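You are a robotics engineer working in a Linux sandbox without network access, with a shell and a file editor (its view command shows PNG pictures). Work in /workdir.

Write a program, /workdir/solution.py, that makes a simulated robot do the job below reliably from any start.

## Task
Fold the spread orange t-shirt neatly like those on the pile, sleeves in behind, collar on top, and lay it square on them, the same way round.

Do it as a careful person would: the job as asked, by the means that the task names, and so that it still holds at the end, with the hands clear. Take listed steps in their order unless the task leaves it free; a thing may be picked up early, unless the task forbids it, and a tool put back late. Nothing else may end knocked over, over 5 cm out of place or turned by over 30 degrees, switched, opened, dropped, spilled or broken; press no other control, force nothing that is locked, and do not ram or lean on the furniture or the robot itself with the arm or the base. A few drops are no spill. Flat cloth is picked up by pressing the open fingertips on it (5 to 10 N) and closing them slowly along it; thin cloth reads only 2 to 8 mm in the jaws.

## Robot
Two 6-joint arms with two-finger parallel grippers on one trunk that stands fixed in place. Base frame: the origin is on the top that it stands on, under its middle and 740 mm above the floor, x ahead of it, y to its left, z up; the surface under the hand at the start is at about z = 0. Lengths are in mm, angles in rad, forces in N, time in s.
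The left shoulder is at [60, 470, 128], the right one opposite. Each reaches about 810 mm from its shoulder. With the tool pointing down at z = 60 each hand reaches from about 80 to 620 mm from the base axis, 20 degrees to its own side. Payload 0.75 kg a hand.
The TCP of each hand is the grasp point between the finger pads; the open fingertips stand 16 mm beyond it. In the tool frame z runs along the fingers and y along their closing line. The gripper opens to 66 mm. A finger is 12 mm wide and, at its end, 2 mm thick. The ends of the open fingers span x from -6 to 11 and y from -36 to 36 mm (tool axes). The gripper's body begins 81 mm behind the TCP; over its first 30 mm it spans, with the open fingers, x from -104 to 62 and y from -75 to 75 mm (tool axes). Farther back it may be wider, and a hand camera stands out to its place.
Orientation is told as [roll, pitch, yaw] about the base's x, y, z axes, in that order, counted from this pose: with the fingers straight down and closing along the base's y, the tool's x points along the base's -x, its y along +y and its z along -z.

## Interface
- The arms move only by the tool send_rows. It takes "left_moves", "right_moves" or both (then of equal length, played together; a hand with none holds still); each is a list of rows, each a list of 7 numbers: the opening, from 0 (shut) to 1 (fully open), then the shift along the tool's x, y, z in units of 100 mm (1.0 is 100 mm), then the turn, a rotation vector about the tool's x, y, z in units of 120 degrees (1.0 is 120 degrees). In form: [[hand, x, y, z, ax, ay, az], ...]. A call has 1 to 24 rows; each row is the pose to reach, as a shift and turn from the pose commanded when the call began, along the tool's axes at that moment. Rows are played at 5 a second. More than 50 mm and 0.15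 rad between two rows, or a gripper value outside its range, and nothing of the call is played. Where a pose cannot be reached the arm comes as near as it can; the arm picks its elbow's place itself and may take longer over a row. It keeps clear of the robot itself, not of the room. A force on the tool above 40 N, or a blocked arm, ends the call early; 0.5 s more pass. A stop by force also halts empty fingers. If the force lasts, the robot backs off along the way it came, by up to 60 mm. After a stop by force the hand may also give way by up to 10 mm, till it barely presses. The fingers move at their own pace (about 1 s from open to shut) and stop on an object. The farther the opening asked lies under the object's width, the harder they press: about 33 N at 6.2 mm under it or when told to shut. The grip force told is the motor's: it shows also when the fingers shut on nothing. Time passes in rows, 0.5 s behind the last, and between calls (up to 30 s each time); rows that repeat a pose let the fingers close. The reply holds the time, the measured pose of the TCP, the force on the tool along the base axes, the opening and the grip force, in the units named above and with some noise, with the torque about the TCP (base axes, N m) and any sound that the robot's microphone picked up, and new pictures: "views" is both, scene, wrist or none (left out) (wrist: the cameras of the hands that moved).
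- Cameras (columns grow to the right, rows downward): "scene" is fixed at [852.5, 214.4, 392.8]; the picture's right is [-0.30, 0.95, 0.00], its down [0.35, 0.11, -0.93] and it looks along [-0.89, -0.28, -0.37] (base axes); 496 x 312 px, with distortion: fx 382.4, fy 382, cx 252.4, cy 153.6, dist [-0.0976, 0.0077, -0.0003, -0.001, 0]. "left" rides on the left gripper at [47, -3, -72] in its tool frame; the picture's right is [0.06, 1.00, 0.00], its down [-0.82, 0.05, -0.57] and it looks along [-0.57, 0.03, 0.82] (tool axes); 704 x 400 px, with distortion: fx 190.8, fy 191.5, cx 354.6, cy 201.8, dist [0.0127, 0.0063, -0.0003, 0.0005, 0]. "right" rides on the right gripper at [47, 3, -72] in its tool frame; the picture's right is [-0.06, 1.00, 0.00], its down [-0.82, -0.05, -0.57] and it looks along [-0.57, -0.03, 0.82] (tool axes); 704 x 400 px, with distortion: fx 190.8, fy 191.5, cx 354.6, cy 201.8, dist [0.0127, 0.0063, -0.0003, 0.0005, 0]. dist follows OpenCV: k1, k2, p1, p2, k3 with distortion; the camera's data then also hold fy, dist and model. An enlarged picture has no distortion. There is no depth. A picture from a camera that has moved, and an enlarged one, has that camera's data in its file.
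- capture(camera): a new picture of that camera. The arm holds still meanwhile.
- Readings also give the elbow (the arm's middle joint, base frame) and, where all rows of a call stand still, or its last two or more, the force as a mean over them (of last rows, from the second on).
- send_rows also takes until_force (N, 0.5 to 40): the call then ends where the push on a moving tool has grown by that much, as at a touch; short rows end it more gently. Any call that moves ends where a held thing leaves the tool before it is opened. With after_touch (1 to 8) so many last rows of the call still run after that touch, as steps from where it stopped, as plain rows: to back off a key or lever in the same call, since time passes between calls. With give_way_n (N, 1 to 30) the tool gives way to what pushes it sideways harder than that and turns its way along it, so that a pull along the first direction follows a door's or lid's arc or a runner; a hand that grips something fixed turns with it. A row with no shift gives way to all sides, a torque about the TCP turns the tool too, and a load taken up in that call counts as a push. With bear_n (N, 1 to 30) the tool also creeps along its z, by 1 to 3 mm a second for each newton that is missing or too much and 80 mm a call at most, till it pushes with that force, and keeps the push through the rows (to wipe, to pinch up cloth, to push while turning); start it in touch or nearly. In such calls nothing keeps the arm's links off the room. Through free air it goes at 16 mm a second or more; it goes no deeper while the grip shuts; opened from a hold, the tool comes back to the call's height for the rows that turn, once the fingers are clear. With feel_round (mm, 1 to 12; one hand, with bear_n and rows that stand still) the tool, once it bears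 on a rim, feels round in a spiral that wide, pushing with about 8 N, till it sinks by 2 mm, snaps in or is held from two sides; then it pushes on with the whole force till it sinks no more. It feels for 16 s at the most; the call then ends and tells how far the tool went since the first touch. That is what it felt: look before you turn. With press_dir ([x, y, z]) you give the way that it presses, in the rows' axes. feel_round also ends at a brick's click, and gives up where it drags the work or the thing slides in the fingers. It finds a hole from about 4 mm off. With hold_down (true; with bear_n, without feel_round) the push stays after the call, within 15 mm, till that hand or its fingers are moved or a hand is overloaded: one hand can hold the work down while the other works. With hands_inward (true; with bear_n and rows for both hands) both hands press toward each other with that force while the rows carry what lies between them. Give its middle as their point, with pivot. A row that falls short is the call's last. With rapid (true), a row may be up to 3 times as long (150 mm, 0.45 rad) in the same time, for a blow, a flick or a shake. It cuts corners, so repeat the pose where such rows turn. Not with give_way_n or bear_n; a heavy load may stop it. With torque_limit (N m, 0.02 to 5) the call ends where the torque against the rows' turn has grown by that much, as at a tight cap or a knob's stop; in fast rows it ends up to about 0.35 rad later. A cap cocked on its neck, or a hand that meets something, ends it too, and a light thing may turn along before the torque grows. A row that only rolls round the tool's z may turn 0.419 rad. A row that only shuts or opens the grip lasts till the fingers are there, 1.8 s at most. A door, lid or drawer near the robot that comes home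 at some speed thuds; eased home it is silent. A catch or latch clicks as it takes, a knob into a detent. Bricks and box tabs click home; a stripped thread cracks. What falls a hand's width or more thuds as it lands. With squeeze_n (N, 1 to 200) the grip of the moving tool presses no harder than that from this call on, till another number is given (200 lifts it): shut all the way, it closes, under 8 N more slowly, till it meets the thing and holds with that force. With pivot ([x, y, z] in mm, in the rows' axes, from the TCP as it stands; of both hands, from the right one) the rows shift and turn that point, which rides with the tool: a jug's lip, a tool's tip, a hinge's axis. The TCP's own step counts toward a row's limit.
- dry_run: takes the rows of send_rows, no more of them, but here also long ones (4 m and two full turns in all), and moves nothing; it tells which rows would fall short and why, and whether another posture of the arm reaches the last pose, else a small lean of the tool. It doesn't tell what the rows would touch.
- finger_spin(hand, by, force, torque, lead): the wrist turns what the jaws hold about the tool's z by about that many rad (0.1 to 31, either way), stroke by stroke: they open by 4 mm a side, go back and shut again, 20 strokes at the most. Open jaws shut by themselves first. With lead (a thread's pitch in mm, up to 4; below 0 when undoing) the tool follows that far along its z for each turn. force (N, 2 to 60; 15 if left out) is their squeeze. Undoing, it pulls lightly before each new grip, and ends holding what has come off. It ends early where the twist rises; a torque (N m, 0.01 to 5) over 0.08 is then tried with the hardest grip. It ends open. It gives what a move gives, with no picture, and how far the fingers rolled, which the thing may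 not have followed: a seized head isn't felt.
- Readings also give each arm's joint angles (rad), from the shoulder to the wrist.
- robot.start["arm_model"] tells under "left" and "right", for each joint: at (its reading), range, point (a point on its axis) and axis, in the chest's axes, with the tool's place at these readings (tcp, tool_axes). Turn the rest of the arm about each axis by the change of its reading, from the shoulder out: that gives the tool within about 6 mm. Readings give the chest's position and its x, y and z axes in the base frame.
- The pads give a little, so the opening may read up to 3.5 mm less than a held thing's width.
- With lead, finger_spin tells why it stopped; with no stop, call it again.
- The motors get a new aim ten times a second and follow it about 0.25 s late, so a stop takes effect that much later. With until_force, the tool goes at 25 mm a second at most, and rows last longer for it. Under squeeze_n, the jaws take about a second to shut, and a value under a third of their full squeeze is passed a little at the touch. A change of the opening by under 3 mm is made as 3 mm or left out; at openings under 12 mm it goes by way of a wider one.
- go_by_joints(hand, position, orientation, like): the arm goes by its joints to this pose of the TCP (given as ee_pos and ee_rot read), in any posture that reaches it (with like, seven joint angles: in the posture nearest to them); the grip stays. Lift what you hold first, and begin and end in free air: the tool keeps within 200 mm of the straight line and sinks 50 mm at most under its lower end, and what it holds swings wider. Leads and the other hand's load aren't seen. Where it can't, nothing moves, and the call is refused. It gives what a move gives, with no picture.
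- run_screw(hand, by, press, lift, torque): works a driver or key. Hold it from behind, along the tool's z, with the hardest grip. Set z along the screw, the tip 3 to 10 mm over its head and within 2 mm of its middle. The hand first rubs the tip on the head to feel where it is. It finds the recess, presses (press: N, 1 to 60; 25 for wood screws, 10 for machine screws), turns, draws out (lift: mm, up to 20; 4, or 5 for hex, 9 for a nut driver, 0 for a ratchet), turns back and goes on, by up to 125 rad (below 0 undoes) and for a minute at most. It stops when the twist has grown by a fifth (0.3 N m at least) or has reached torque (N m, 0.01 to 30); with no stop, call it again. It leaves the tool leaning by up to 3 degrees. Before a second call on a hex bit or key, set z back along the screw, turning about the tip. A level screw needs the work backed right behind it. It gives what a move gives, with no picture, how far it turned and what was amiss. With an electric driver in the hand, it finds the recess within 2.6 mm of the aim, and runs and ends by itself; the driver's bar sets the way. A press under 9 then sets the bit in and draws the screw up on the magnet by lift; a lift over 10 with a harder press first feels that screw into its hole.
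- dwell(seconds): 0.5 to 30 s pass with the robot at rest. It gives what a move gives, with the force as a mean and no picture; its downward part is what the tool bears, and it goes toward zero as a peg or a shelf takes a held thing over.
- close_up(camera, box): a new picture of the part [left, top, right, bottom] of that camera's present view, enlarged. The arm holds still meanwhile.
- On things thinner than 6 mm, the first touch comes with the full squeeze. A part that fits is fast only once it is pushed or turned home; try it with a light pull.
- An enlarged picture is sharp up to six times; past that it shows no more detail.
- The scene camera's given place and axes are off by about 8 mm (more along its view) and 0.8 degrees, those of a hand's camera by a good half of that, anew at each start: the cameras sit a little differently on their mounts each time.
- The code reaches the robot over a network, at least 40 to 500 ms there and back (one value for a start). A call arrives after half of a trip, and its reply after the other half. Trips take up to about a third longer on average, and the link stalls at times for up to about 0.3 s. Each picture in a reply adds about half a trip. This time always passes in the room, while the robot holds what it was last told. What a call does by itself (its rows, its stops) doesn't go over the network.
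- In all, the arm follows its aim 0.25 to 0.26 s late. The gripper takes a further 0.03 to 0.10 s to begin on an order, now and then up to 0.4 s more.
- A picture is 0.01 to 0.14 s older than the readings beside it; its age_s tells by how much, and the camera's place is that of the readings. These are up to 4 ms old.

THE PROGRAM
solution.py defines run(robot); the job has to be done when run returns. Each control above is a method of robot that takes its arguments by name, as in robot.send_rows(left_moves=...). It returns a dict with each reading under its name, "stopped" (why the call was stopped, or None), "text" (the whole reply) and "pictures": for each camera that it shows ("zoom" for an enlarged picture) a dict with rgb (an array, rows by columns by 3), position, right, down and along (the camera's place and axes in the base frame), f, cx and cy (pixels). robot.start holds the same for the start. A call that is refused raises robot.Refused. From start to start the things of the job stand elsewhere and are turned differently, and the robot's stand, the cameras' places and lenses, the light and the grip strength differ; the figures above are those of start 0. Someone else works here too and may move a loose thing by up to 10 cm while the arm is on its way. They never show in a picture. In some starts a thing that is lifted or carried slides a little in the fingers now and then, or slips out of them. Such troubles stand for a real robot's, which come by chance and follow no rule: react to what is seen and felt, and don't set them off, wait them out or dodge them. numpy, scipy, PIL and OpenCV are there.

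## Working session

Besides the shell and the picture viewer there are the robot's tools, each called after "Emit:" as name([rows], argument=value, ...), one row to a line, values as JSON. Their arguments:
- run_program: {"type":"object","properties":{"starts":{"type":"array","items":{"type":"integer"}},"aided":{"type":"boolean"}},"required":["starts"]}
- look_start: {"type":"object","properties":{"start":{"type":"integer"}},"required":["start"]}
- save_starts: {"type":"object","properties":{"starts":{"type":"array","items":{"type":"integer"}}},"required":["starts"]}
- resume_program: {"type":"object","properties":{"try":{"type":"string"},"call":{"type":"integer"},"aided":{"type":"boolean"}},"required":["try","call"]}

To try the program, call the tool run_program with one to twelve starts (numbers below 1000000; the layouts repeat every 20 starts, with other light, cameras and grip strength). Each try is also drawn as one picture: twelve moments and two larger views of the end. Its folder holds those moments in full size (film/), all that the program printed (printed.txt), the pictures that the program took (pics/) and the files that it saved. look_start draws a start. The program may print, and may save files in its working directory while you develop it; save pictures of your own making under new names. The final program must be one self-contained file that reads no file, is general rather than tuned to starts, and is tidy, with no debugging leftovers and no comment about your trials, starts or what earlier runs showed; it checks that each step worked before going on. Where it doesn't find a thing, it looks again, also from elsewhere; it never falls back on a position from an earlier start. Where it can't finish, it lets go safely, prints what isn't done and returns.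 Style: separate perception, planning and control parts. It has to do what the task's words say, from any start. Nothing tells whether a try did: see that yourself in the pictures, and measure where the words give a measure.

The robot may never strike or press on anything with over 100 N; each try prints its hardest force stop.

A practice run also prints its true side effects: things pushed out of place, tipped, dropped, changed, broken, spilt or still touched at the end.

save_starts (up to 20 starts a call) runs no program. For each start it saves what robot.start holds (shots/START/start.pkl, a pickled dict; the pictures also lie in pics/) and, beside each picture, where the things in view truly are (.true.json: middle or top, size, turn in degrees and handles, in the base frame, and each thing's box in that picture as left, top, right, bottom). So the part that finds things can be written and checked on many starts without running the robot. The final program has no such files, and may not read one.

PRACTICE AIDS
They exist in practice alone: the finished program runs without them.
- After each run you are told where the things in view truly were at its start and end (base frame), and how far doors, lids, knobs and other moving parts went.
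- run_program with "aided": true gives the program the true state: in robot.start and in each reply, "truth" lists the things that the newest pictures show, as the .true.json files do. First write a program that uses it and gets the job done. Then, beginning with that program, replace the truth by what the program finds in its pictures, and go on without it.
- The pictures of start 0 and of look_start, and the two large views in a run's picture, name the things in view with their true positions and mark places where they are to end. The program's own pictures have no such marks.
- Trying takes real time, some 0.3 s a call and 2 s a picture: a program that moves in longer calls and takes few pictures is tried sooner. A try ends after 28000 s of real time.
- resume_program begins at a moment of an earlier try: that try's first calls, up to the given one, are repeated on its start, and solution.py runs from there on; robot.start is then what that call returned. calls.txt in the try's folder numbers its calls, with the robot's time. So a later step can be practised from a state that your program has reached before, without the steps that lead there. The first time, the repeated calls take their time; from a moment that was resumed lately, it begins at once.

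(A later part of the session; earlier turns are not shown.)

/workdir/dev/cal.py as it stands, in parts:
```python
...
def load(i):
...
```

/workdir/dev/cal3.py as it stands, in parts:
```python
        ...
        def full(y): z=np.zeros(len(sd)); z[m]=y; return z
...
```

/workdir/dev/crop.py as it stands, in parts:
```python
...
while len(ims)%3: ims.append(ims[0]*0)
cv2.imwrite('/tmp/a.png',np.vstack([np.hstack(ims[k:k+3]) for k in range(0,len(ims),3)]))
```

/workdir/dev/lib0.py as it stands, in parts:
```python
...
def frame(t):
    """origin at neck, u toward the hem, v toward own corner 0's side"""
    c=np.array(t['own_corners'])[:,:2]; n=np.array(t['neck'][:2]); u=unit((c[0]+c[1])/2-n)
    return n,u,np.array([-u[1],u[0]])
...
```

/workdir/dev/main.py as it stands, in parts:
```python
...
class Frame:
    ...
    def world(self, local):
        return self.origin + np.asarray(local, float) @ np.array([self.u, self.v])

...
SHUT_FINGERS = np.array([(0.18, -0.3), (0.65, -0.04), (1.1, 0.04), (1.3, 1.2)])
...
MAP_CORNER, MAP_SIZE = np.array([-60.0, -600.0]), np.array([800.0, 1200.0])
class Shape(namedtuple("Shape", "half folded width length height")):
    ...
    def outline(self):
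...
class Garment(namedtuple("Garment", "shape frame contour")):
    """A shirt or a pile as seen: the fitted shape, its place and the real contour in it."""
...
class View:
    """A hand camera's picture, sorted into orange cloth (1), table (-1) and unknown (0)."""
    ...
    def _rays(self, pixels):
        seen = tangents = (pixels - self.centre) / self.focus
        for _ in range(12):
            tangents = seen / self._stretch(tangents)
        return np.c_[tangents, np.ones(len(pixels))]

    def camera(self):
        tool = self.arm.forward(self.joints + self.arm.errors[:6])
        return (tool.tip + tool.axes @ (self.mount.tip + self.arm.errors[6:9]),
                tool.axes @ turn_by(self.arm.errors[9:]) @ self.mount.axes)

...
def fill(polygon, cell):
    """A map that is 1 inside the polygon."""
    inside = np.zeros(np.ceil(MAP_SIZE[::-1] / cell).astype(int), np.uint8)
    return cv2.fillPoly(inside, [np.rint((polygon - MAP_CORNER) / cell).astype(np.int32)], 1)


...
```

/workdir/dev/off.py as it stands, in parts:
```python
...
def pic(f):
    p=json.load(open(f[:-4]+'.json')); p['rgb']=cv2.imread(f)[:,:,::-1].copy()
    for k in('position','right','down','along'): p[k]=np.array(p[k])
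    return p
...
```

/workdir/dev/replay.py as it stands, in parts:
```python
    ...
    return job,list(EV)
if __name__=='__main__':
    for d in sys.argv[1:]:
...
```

```bash
cd /workdir/dev; cat > lab.py <<'E'
from replay import *
def labels(v,gs):
    H,W=v.rgb.shape[:2]; yy,xx=np.mgrid[0:H:3,0:W:3]; px=np.c_[xx.ravel(),yy.ravel()].astype(float)
    place,axes=v.camera(); r=v._rays(px)@axes.T
    def at(z): return place[:2]+r[:,:2]*(z-place[2])/np.minimum(r[:,2:],-.01)
    P=at(0); ok=(np.hypot(*(P-place[:2]).T)<2*place[2])&(P[:,0]>70)&(P[:,0]<595)&(np.abs(P[:,1])<430)&(np.hypot(P[:,0]-60,np.abs(P[:,1])-470)>170)
    F=np.vstack([SHUT_FINGERS,SHUT_FINGERS[::-1]*[-1,1]])*v.focus+v.centre
    ok&=cv2.fillPoly(np.ones((H,W),np.uint8),[F.astype(np.int32)],0)[::3,::3].ravel()>0
    lab=np.where(ok,-1,0)
    for g in gs:
        m=fill(g.frame.world(g.shape.outline()),4.); d=4*(cv2.distanceTransform(m,2,3)-cv2.distanceTransform(1-m,2,3))
        D=[map_coordinates(d,((at(z)-MAP_CORNER)/4).T[::-1],order=0,mode='nearest') for z in (0,g.shape.height*1.4)]
        lab[np.max(D,0)>-14]=0; lab[ok&(np.min(D,0)>12)]=2 if g.shape.is_packet else 1
    return lab.reshape(yy.shape).astype(np.int8)
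out=[]
for f in sorted(glob.glob('/tmp/ds/0*.pkl'))[int(sys.argv[1])::2]:
    ev,pile=pickle.load(open(f,'rb'))
    if pile is None or 'start315' in f or 'start1015' in f: continue
    for n,vs,a,r in ev:
        if n=='calibrate': g=Garment(r[0],r[1],None)
        elif n=='measure' and not r.shape.is_packet: g=r
        else: continue
        for fn,arm,rd,shut in vs:
            v=View(arm,rd,pic(fn),shut); rgb=cv2.GaussianBlur(np.asarray(v.rgb,np.float32),(0,0),.8)
            out.append((fn,np.rint(rgb[:210:3,::3]).astype(np.uint8),labels(v,(g,pile))[:70]))
pickle.dump(out,open(f'/tmp/lab{sys.argv[1]}.pkl','wb'))
E
(OMP_NUM_THREADS=1 python3 lab.py 0 > /tmp/o1 2>&1 &  OMP_NUM_THREADS=1 python3 lab.py 1 > /tmp/o2 2>&1; wait); cat /tmp/o1 /tmp/o2; cat > ev1.py <<'E'
import pickle,numpy as np,cv2
D=pickle.load(open('/tmp/lab0.pkl','rb'))+pickle.load(open('/tmp/lab1.pkl','rb'))
def old(rgb):
    red, green, blue = rgb.transpose(2, 0, 1)
    warmth = (red - 0.75 * green - 0.25 * blue) / (rgb.max(axis=2) + 12)
    cloth = warmth > np.interp(green, [25, 45, 100, 200, 230, 255], [0.4, 0.26, 0.22, 0.1, 0.06, 0.01])
    table = warmth < np.interp(green, [170, 255], [-0.03, -0.003])
    return cloth*1-table
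K=np.ones((2,2),np.uint8)
def blob(m): return int(cv2.erode(m.astype(np.uint8),K).sum())
def score(f,show=8):
    R=[]
    for fn,rgb,lab in D:
        k=f(rgb.astype(np.float32)); T,C=lab==-1,lab==1
        R.append((blob(T&(k>0)),blob(C&(k<0)),blob((lab==2)&(k<0)),(T&(k==0)).sum()/max(T.sum(),200),(C&(k==0)).sum()/max(C.sum(),200)))
    R=np.array(R)
    for j,n in enumerate(('table as cloth','cloth as table','pile as table','table unknown','cloth unknown')):
        o=np.argsort(-R[:,j])[:show]; print(n,'mean %.3f'%R[:,j].mean(),'p99 %.2f'%np.percentile(R[:,j],99),[(D[i][0][18+5:-4].replace('/pics',''),round(float(R[i,j]),2)) for i in o])
    return R
def view(f,idx,out='/tmp/a.png'):
    ims=[]
    for i in idx:
        fn,rgb,lab=D[i]; k=f(rgb.astype(np.float32)); c=np.full(rgb.shape,128,np.uint8); c[k>0]=(255,128,0); c[k<0]=(0,200,255); c[(k>0)&(lab<0)]=(255,0,0); c[(k<0)&(lab>0)]=(0,0,255)
        im=cv2.resize(np.hstack([rgb,c])[...,::-1],None,fx=2,fy=2,interpolation=0); cv2.putText(im,fn[23:-4],(3,12),0,.45,(0,0,255),1); ims.append(im)
    if len(ims)%2: ims.append(ims[0]*0)
    cv2.imwrite(out,np.vstack([np.hstack(ims[k:k+2]) for k in range(0,len(ims),2)]))
if __name__=='__main__':
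    print(len(D)); R=score(old); view(old,list(np.argsort(-R[:,0])[:10])+list(np.argsort(-R[:,3])[:4])+list(np.argsort(-R[:,4])[:4]))
E
python3 ev1.py
```

```text
1970
table as cloth mean 0.638 p99 7.31 [('2006/002_left', 248.0), ('2006/022_left', 220.0), ('1030/005_right', 161.0), ('2006/005_left', 147.0), ('107/002_right', 65.0), ('324/005_right', 60.0), ('324/002_right', 53.0), ('1030/002_right', 53.0)]
cloth as table mean 0.031 p99 0.00 [('210/007_left', 25.0), ('119/007_left', 16.0), ('210/008_left', 10.0), ('210/002_left', 6.0), ('2005/007_left', 4.0), ('2018/052_left', 0.0), ('2018/052_right', 0.0), ('2018/061_left', 0.0)]
pile as table mean 0.125 p99 1.31 [('113/002_right', 38.0), ('205/002_right', 32.0), ('408/002_right', 23.0), ('5/002_right', 21.0), ('201/002_right', 20.0), ('405/002_right', 17.0), ('100/002_right', 16.0), ('1001/002_right', 11.0)]
table unknown mean 0.027 p99 0.47 [('208/005_left', 0.88), ('2006/008_left', 0.75), ('408/023_left', 0.71), ('202/010_right', 0.67), ('202/004_right', 0.63), ('202/001_right', 0.61), ('14/008_left', 0.58), ('403/021_left', 0.57)]
cloth unknown mean 0.003 p99 0.08 [('202/010_right', 0.52), ('320/010_right', 0.39), ('320/001_right', 0.34), ('202/005_right', 0.31), ('208/005_left', 0.25), ('202/004_right', 0.24), ('119/007_right', 0.23), ('14/007_right', 0.22)]
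```

View /tmp/a.png

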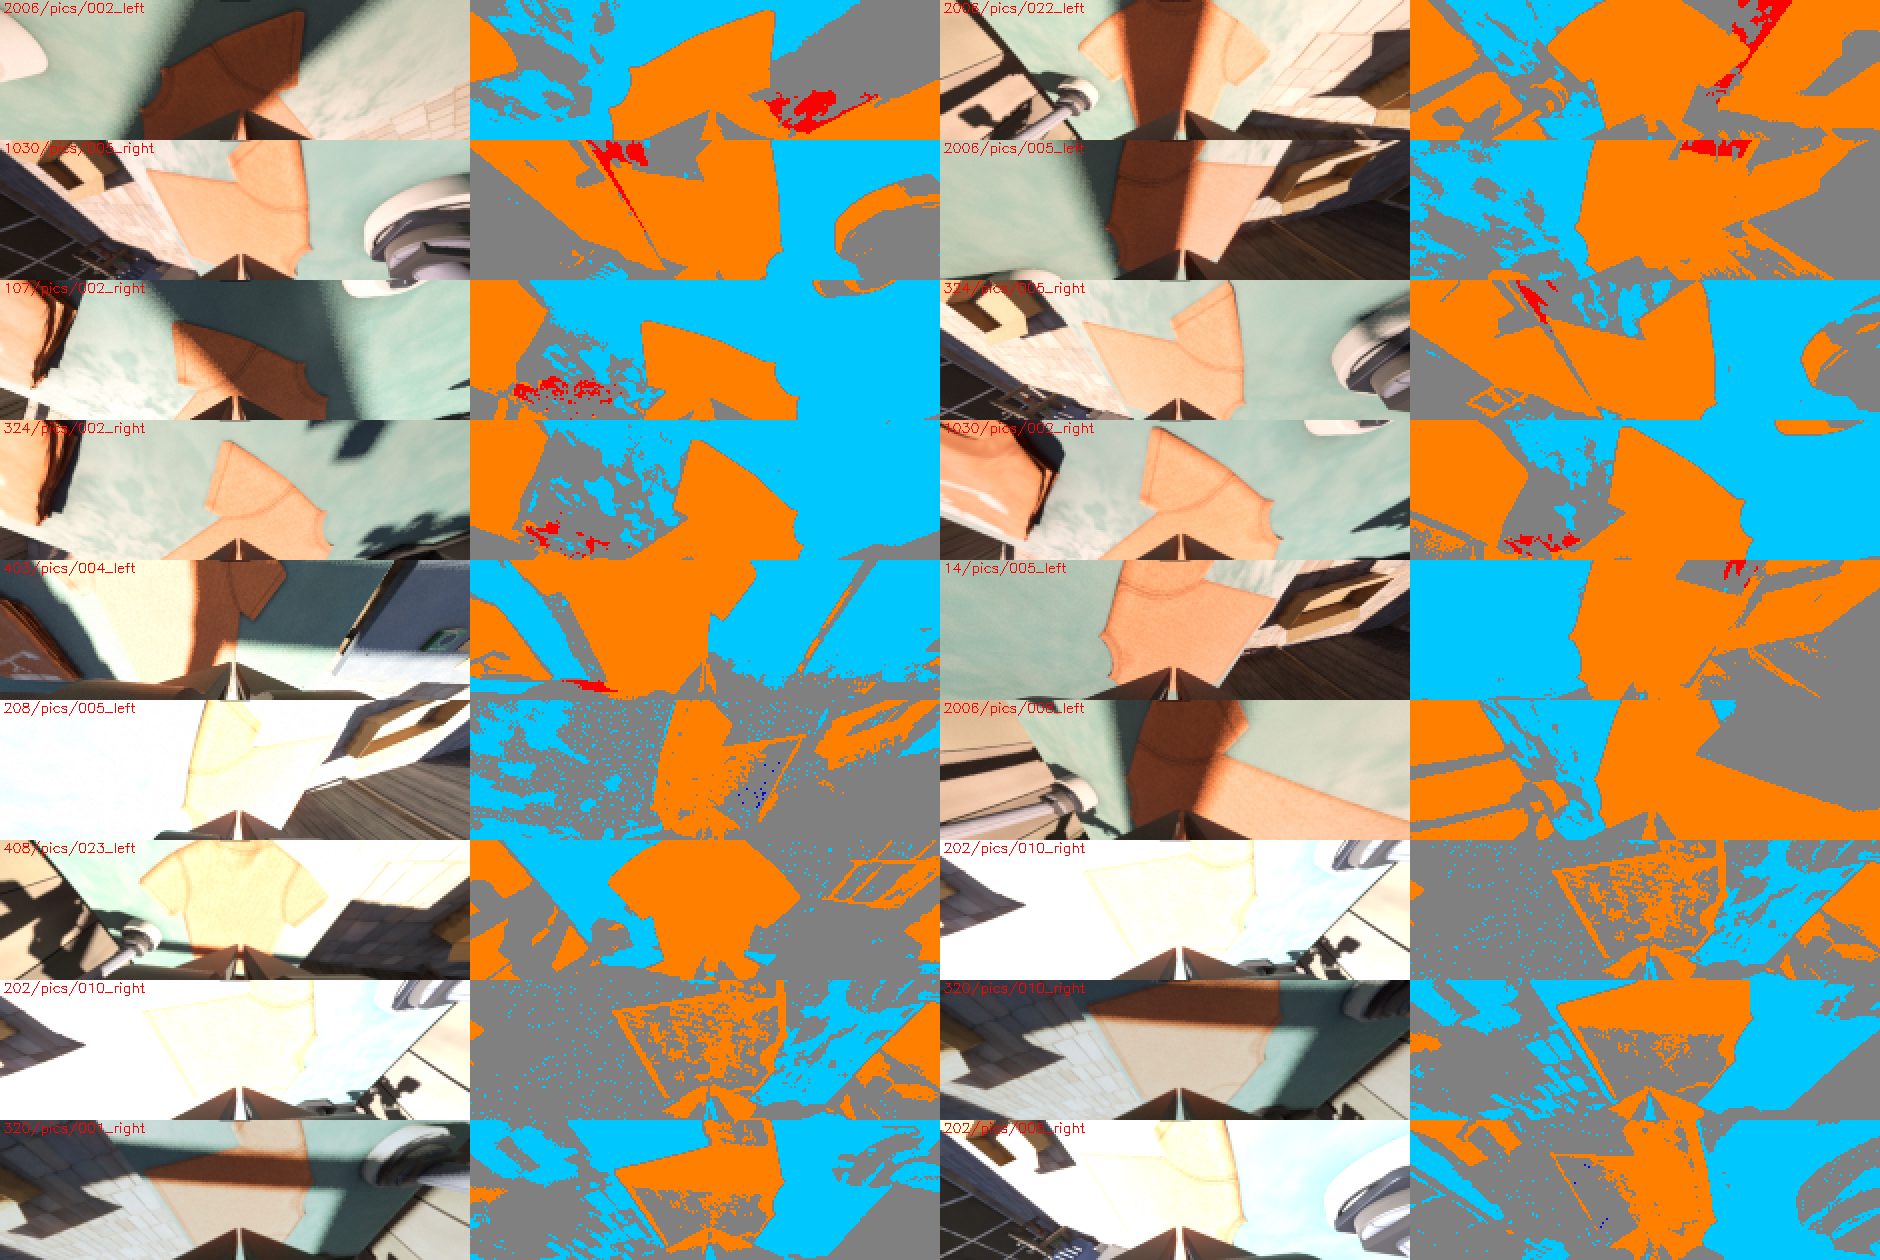

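```bash
cd /workdir/dev; cat > ev2.py <<'E'
from ev1 import *
import matplotlib; matplotlib.use('Agg'); import matplotlib.pyplot as plt
E
python3 -c "import matplotlib" 2>&1; cat > ev2.py <<'E'
from ev1 import *
B=[(60,100),(100,150),(150,180),(180,200),(200,215),(215,228),(228,240),(240,250)]
R=[]
for fn,rgb,lab in D:
    rgb=rgb.astype(np.float32); red, green, blue = rgb.transpose(2, 0, 1)
    w = (red - 0.75 * green - 0.25 * blue) / (rgb.max(axis=2) + 12)
    m=(w<0)&(green>60)&(green<245)
    c=np.median(w[m]) if m.sum()>100 else np.nan
    T=cv2.erode((lab==-1).astype(np.uint8),np.ones((3,3),np.uint8))>0; C=cv2.erode((lab==1).astype(np.uint8),np.ones((3,3),np.uint8))>0
    row=[c]
    for a,b in B:
        s=(green>=a)&(green<b); t=w[T&s]; k=w[C&s]
        row+=[np.sort(t)[-12] if len(t)>40 else np.nan,np.sort(k)[12] if len(k)>40 else np.nan]
    R.append(row)
R=np.array(R); print(np.isnan(R[:,0]).sum(),np.nanpercentile(R[:,0],[1,10,50,90,99]))
ims=[]
for j,(a,b) in enumerate(B):
    im=np.full((500,450,3),255,np.uint8); P=lambda x,y:(int((x+.35)*1250),int((.45-y)*700))
    for y in np.arange(-.2,.45,.1): cv2.line(im,P(-.35,y),P(0,y),(200,200,200)); cv2.putText(im,'%.1f'%y,P(-.35,y),0,.4,0)
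    for x in (-.3,-.2,-.1): cv2.line(im,P(x,-.3),P(x,.45),(200,200,200)); cv2.putText(im,'%.1f'%x,P(x,-.25),0,.4,0)
    t=np.interp((a+b)/2,[25, 45, 100, 200, 230, 255], [0.4, 0.26, 0.22, 0.1, 0.06, 0.01]); cv2.line(im,P(-.35,t),P(0,t),(0,0,0))
    for r in R:
        for k,col in ((1,(200,100,0)),(2,(0,100,255))):
            if np.isfinite(r[0]+r[2*j+k]): cv2.circle(im,P(r[0],r[2*j+k]),1,col,-1)
    cv2.putText(im,f'{a}-{b}',(300,20),0,.6,0); ims.append(im)
cv2.imwrite('/tmp/a.png',np.vstack([np.hstack(ims[:4]),np.hstack(ims[4:])]))
E
python3 ev2.py
```

```text
Traceback (most recent call last):
  File "<string>", line 1, in <module>
    import matplotlib
ModuleNotFoundError: No module named 'matplotlib'
0 [-0.20979243 -0.16666667 -0.1228723  -0.08559947 -0.04779706]
```

View /tmp/a.png

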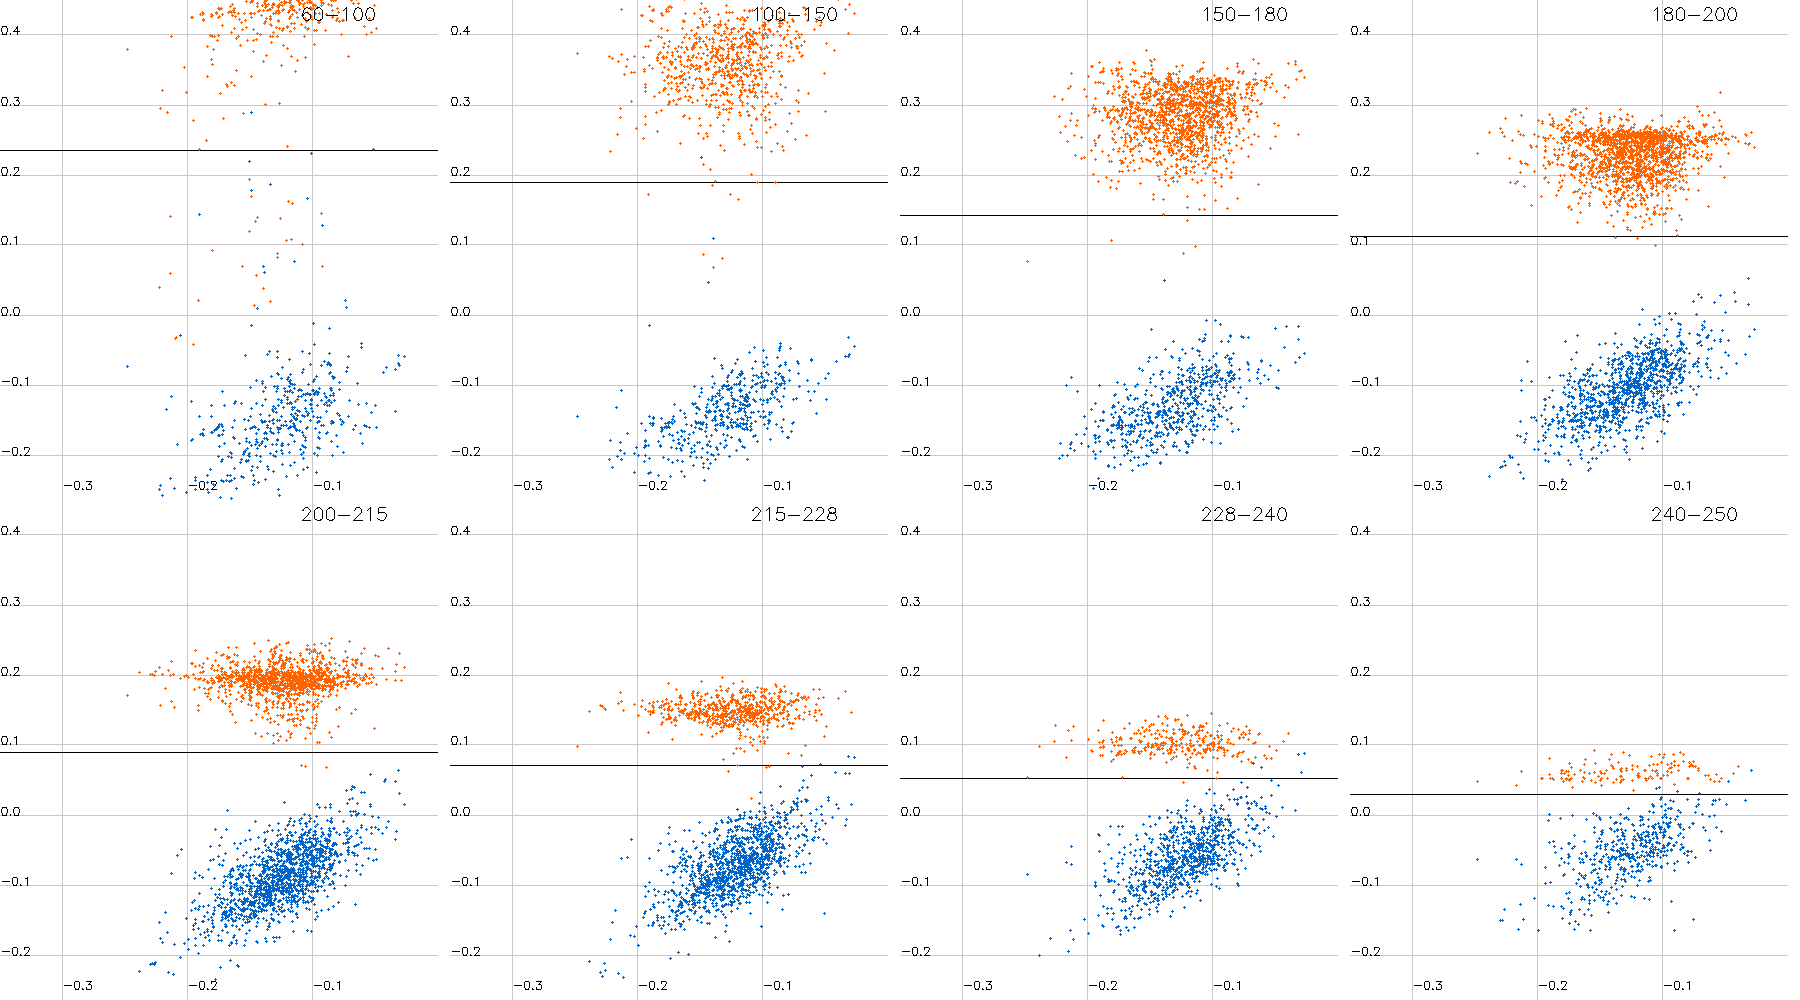

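```bash
cd /workdir/dev; cat > ev3.py <<'E'
from ev1 import *
def mk(a,y,b):
  def new(rgb):
    red, green, blue = rgb.transpose(2, 0, 1)
    warmth = (red - 0.75 * green - 0.25 * blue) / (rgb.max(axis=2) + 12)
    usual = np.median(np.r_[warmth[(warmth < 0) & (green > 60) & (green < 245)],-.12])
    limit=np.interp(green, [25, 45, 100, 200, 230, 255], [0.4, 0.26, 0.22, 0.1, 0.06, 0.01])
    pale=green-blue<y
    cloth = (warmth > limit)&~(pale&(warmth<usual+a))
    table = (warmth < np.interp(green, [170, 255], [-0.03, -0.003]))|(pale&(green>100)&(warmth<np.minimum(usual+b,limit-.013)))
    return cloth*1-table
  return new
for a,y,b in ((.15,99,-1),(.15,25,-1),(.15,20,-1),(.14,25,.07),(.15,25,.09)):
    print(a,y,b); R=score(mk(a,y,b),4)
R0=score(old,0)
view(mk(.15,25,.09),list(np.argsort(-R0[:,0])[:8])+list(np.argsort(-R[:,2])[:4])+list(np.argsort(-R[:,4])[:6]))
E
python3 ev3.py
```

```text
0.15 99 -1
table as cloth mean 0.034 p99 0.00 [('403/004_left', 45.0), ('2019/004_left', 9.0), ('203/004_left', 8.0), ('8/004_left', 2.0)]
cloth as table mean 0.031 p99 0.00 [('210/007_left', 25.0), ('119/007_left', 16.0), ('210/008_left', 10.0), ('210/002_left', 6.0)]
pile as table mean 0.125 p99 1.31 [('113/002_right', 38.0), ('205/002_right', 32.0), ('408/002_right', 23.0), ('5/002_right', 21.0)]
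table unknown mean 0.027 p99 0.47 [('208/005_left', 0.88), ('2006/022_left', 0.8), ('2006/008_left', 0.75), ('408/023_left', 0.71)]
cloth unknown mean 0.011 p99 0.36 [('202/010_right', 1.0), ('202/001_right', 1.0), ('202/005_right', 0.99), ('208/001_left', 0.99)]
0.15 25 -1
table as cloth mean 0.034 p99 0.00 [('403/004_left', 45.0), ('2019/004_left', 9.0), ('203/004_left', 8.0), ('8/004_left', 2.0)]
cloth as table mean 0.031 p99 0.00 [('210/007_left', 25.0), ('119/007_left', 16.0), ('210/008_left', 10.0), ('210/002_left', 6.0)]
pile as table mean 0.125 p99 1.31 [('113/002_right', 38.0), ('205/002_right', 32.0), ('408/002_right', 23.0), ('5/002_right', 21.0)]
table unknown mean 0.027 p99 0.47 [('208/005_left', 0.88), ('2006/022_left', 0.8), ('2006/008_left', 0.75), ('408/023_left', 0.71)]
cloth unknown mean 0.005 p99 0.09 [('202/010_right', 0.91), ('202/001_right', 0.75), ('202/005_right', 0.71), ('208/005_left', 0.58)]
0.15 20 -1
table as cloth mean 0.100 p99 0.00 [('2006/022_left', 123.0), ('403/004_left', 45.0), ('2019/004_left', 9.0), ('203/004_left', 8.0)]
cloth as table mean 0.031 p99 0.00 [('210/007_left', 25.0), ('119/007_left', 16.0), ('210/008_left', 10.0), ('210/002_left', 6.0)]
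pile as table mean 0.125 p99 1.31 [('113/002_right', 38.0), ('205/002_right', 32.0), ('408/002_right', 23.0), ('5/002_right', 21.0)]
table unknown mean 0.027 p99 0.47 [('208/005_left', 0.88), ('2006/008_left', 0.75), ('408/023_left', 0.71), ('202/010_right', 0.67)]
cloth unknown mean 0.004 p99 0.09 [('202/010_right', 0.87), ('202/005_right', 0.55), ('202/001_right', 0.49), ('208/005_left', 0.44)]
0.14 25 0.07
table as cloth mean 0.047 p99 0.00 [('403/004_left', 45.0), ('14/005_left', 14.0), ('2019/004_left', 9.0), ('203/004_left', 8.0)]
cloth as table mean 0.031 p99 0.00 [('210/007_left', 25.0), ('119/007_left', 16.0), ('210/008_left', 10.0), ('210/002_left', 6.0)]
pile as table mean 0.125 p99 1.31 [('113/002_right', 38.0), ('205/002_right', 32.0), ('408/002_right', 23.0), ('5/002_right', 21.0)]
table unknown mean 0.021 p99 0.34 [('208/005_left', 0.83), ('408/023_left', 0.71), ('202/010_right', 0.67), ('202/004_right', 0.63)]
cloth unknown mean 0.005 p99 0.09 [('202/010_right', 0.91), ('202/001_right', 0.75), ('202/005_right', 0.71), ('208/005_left', 0.57)]
0.15 25 0.09
table as cloth mean 0.034 p99 0.00 [('403/004_left', 45.0), ('2019/004_left', 9.0), ('203/004_left', 8.0), ('8/004_left', 2.0)]
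cloth as table mean 0.031 p99 0.00 [('210/007_left', 25.0), ('119/007_left', 16.0), ('210/008_left', 10.0), ('210/002_left', 6.0)]
pile as table mean 0.130 p99 2.00 [('113/002_right', 38.0), ('205/002_right', 32.0), ('408/002_right', 23.0), ('5/002_right', 21.0)]
table unknown mean 0.017 p99 0.33 [('208/005_left', 0.83), ('408/023_left', 0.71), ('202/010_right', 0.67), ('202/004_right', 0.63)]
cloth unknown mean 0.005 p99 0.09 [('202/010_right', 0.91), ('202/001_right', 0.75), ('202/005_right', 0.71), ('208/005_left', 0.57)]
table as cloth mean 0.638 p99 7.31 []
cloth as table mean 0.031 p99 0.00 []
pile as table mean 0.125 p99 1.31 []
table unknown mean 0.027 p99 0.47 []
cloth unknown mean 0.003 p99 0.08 []
```

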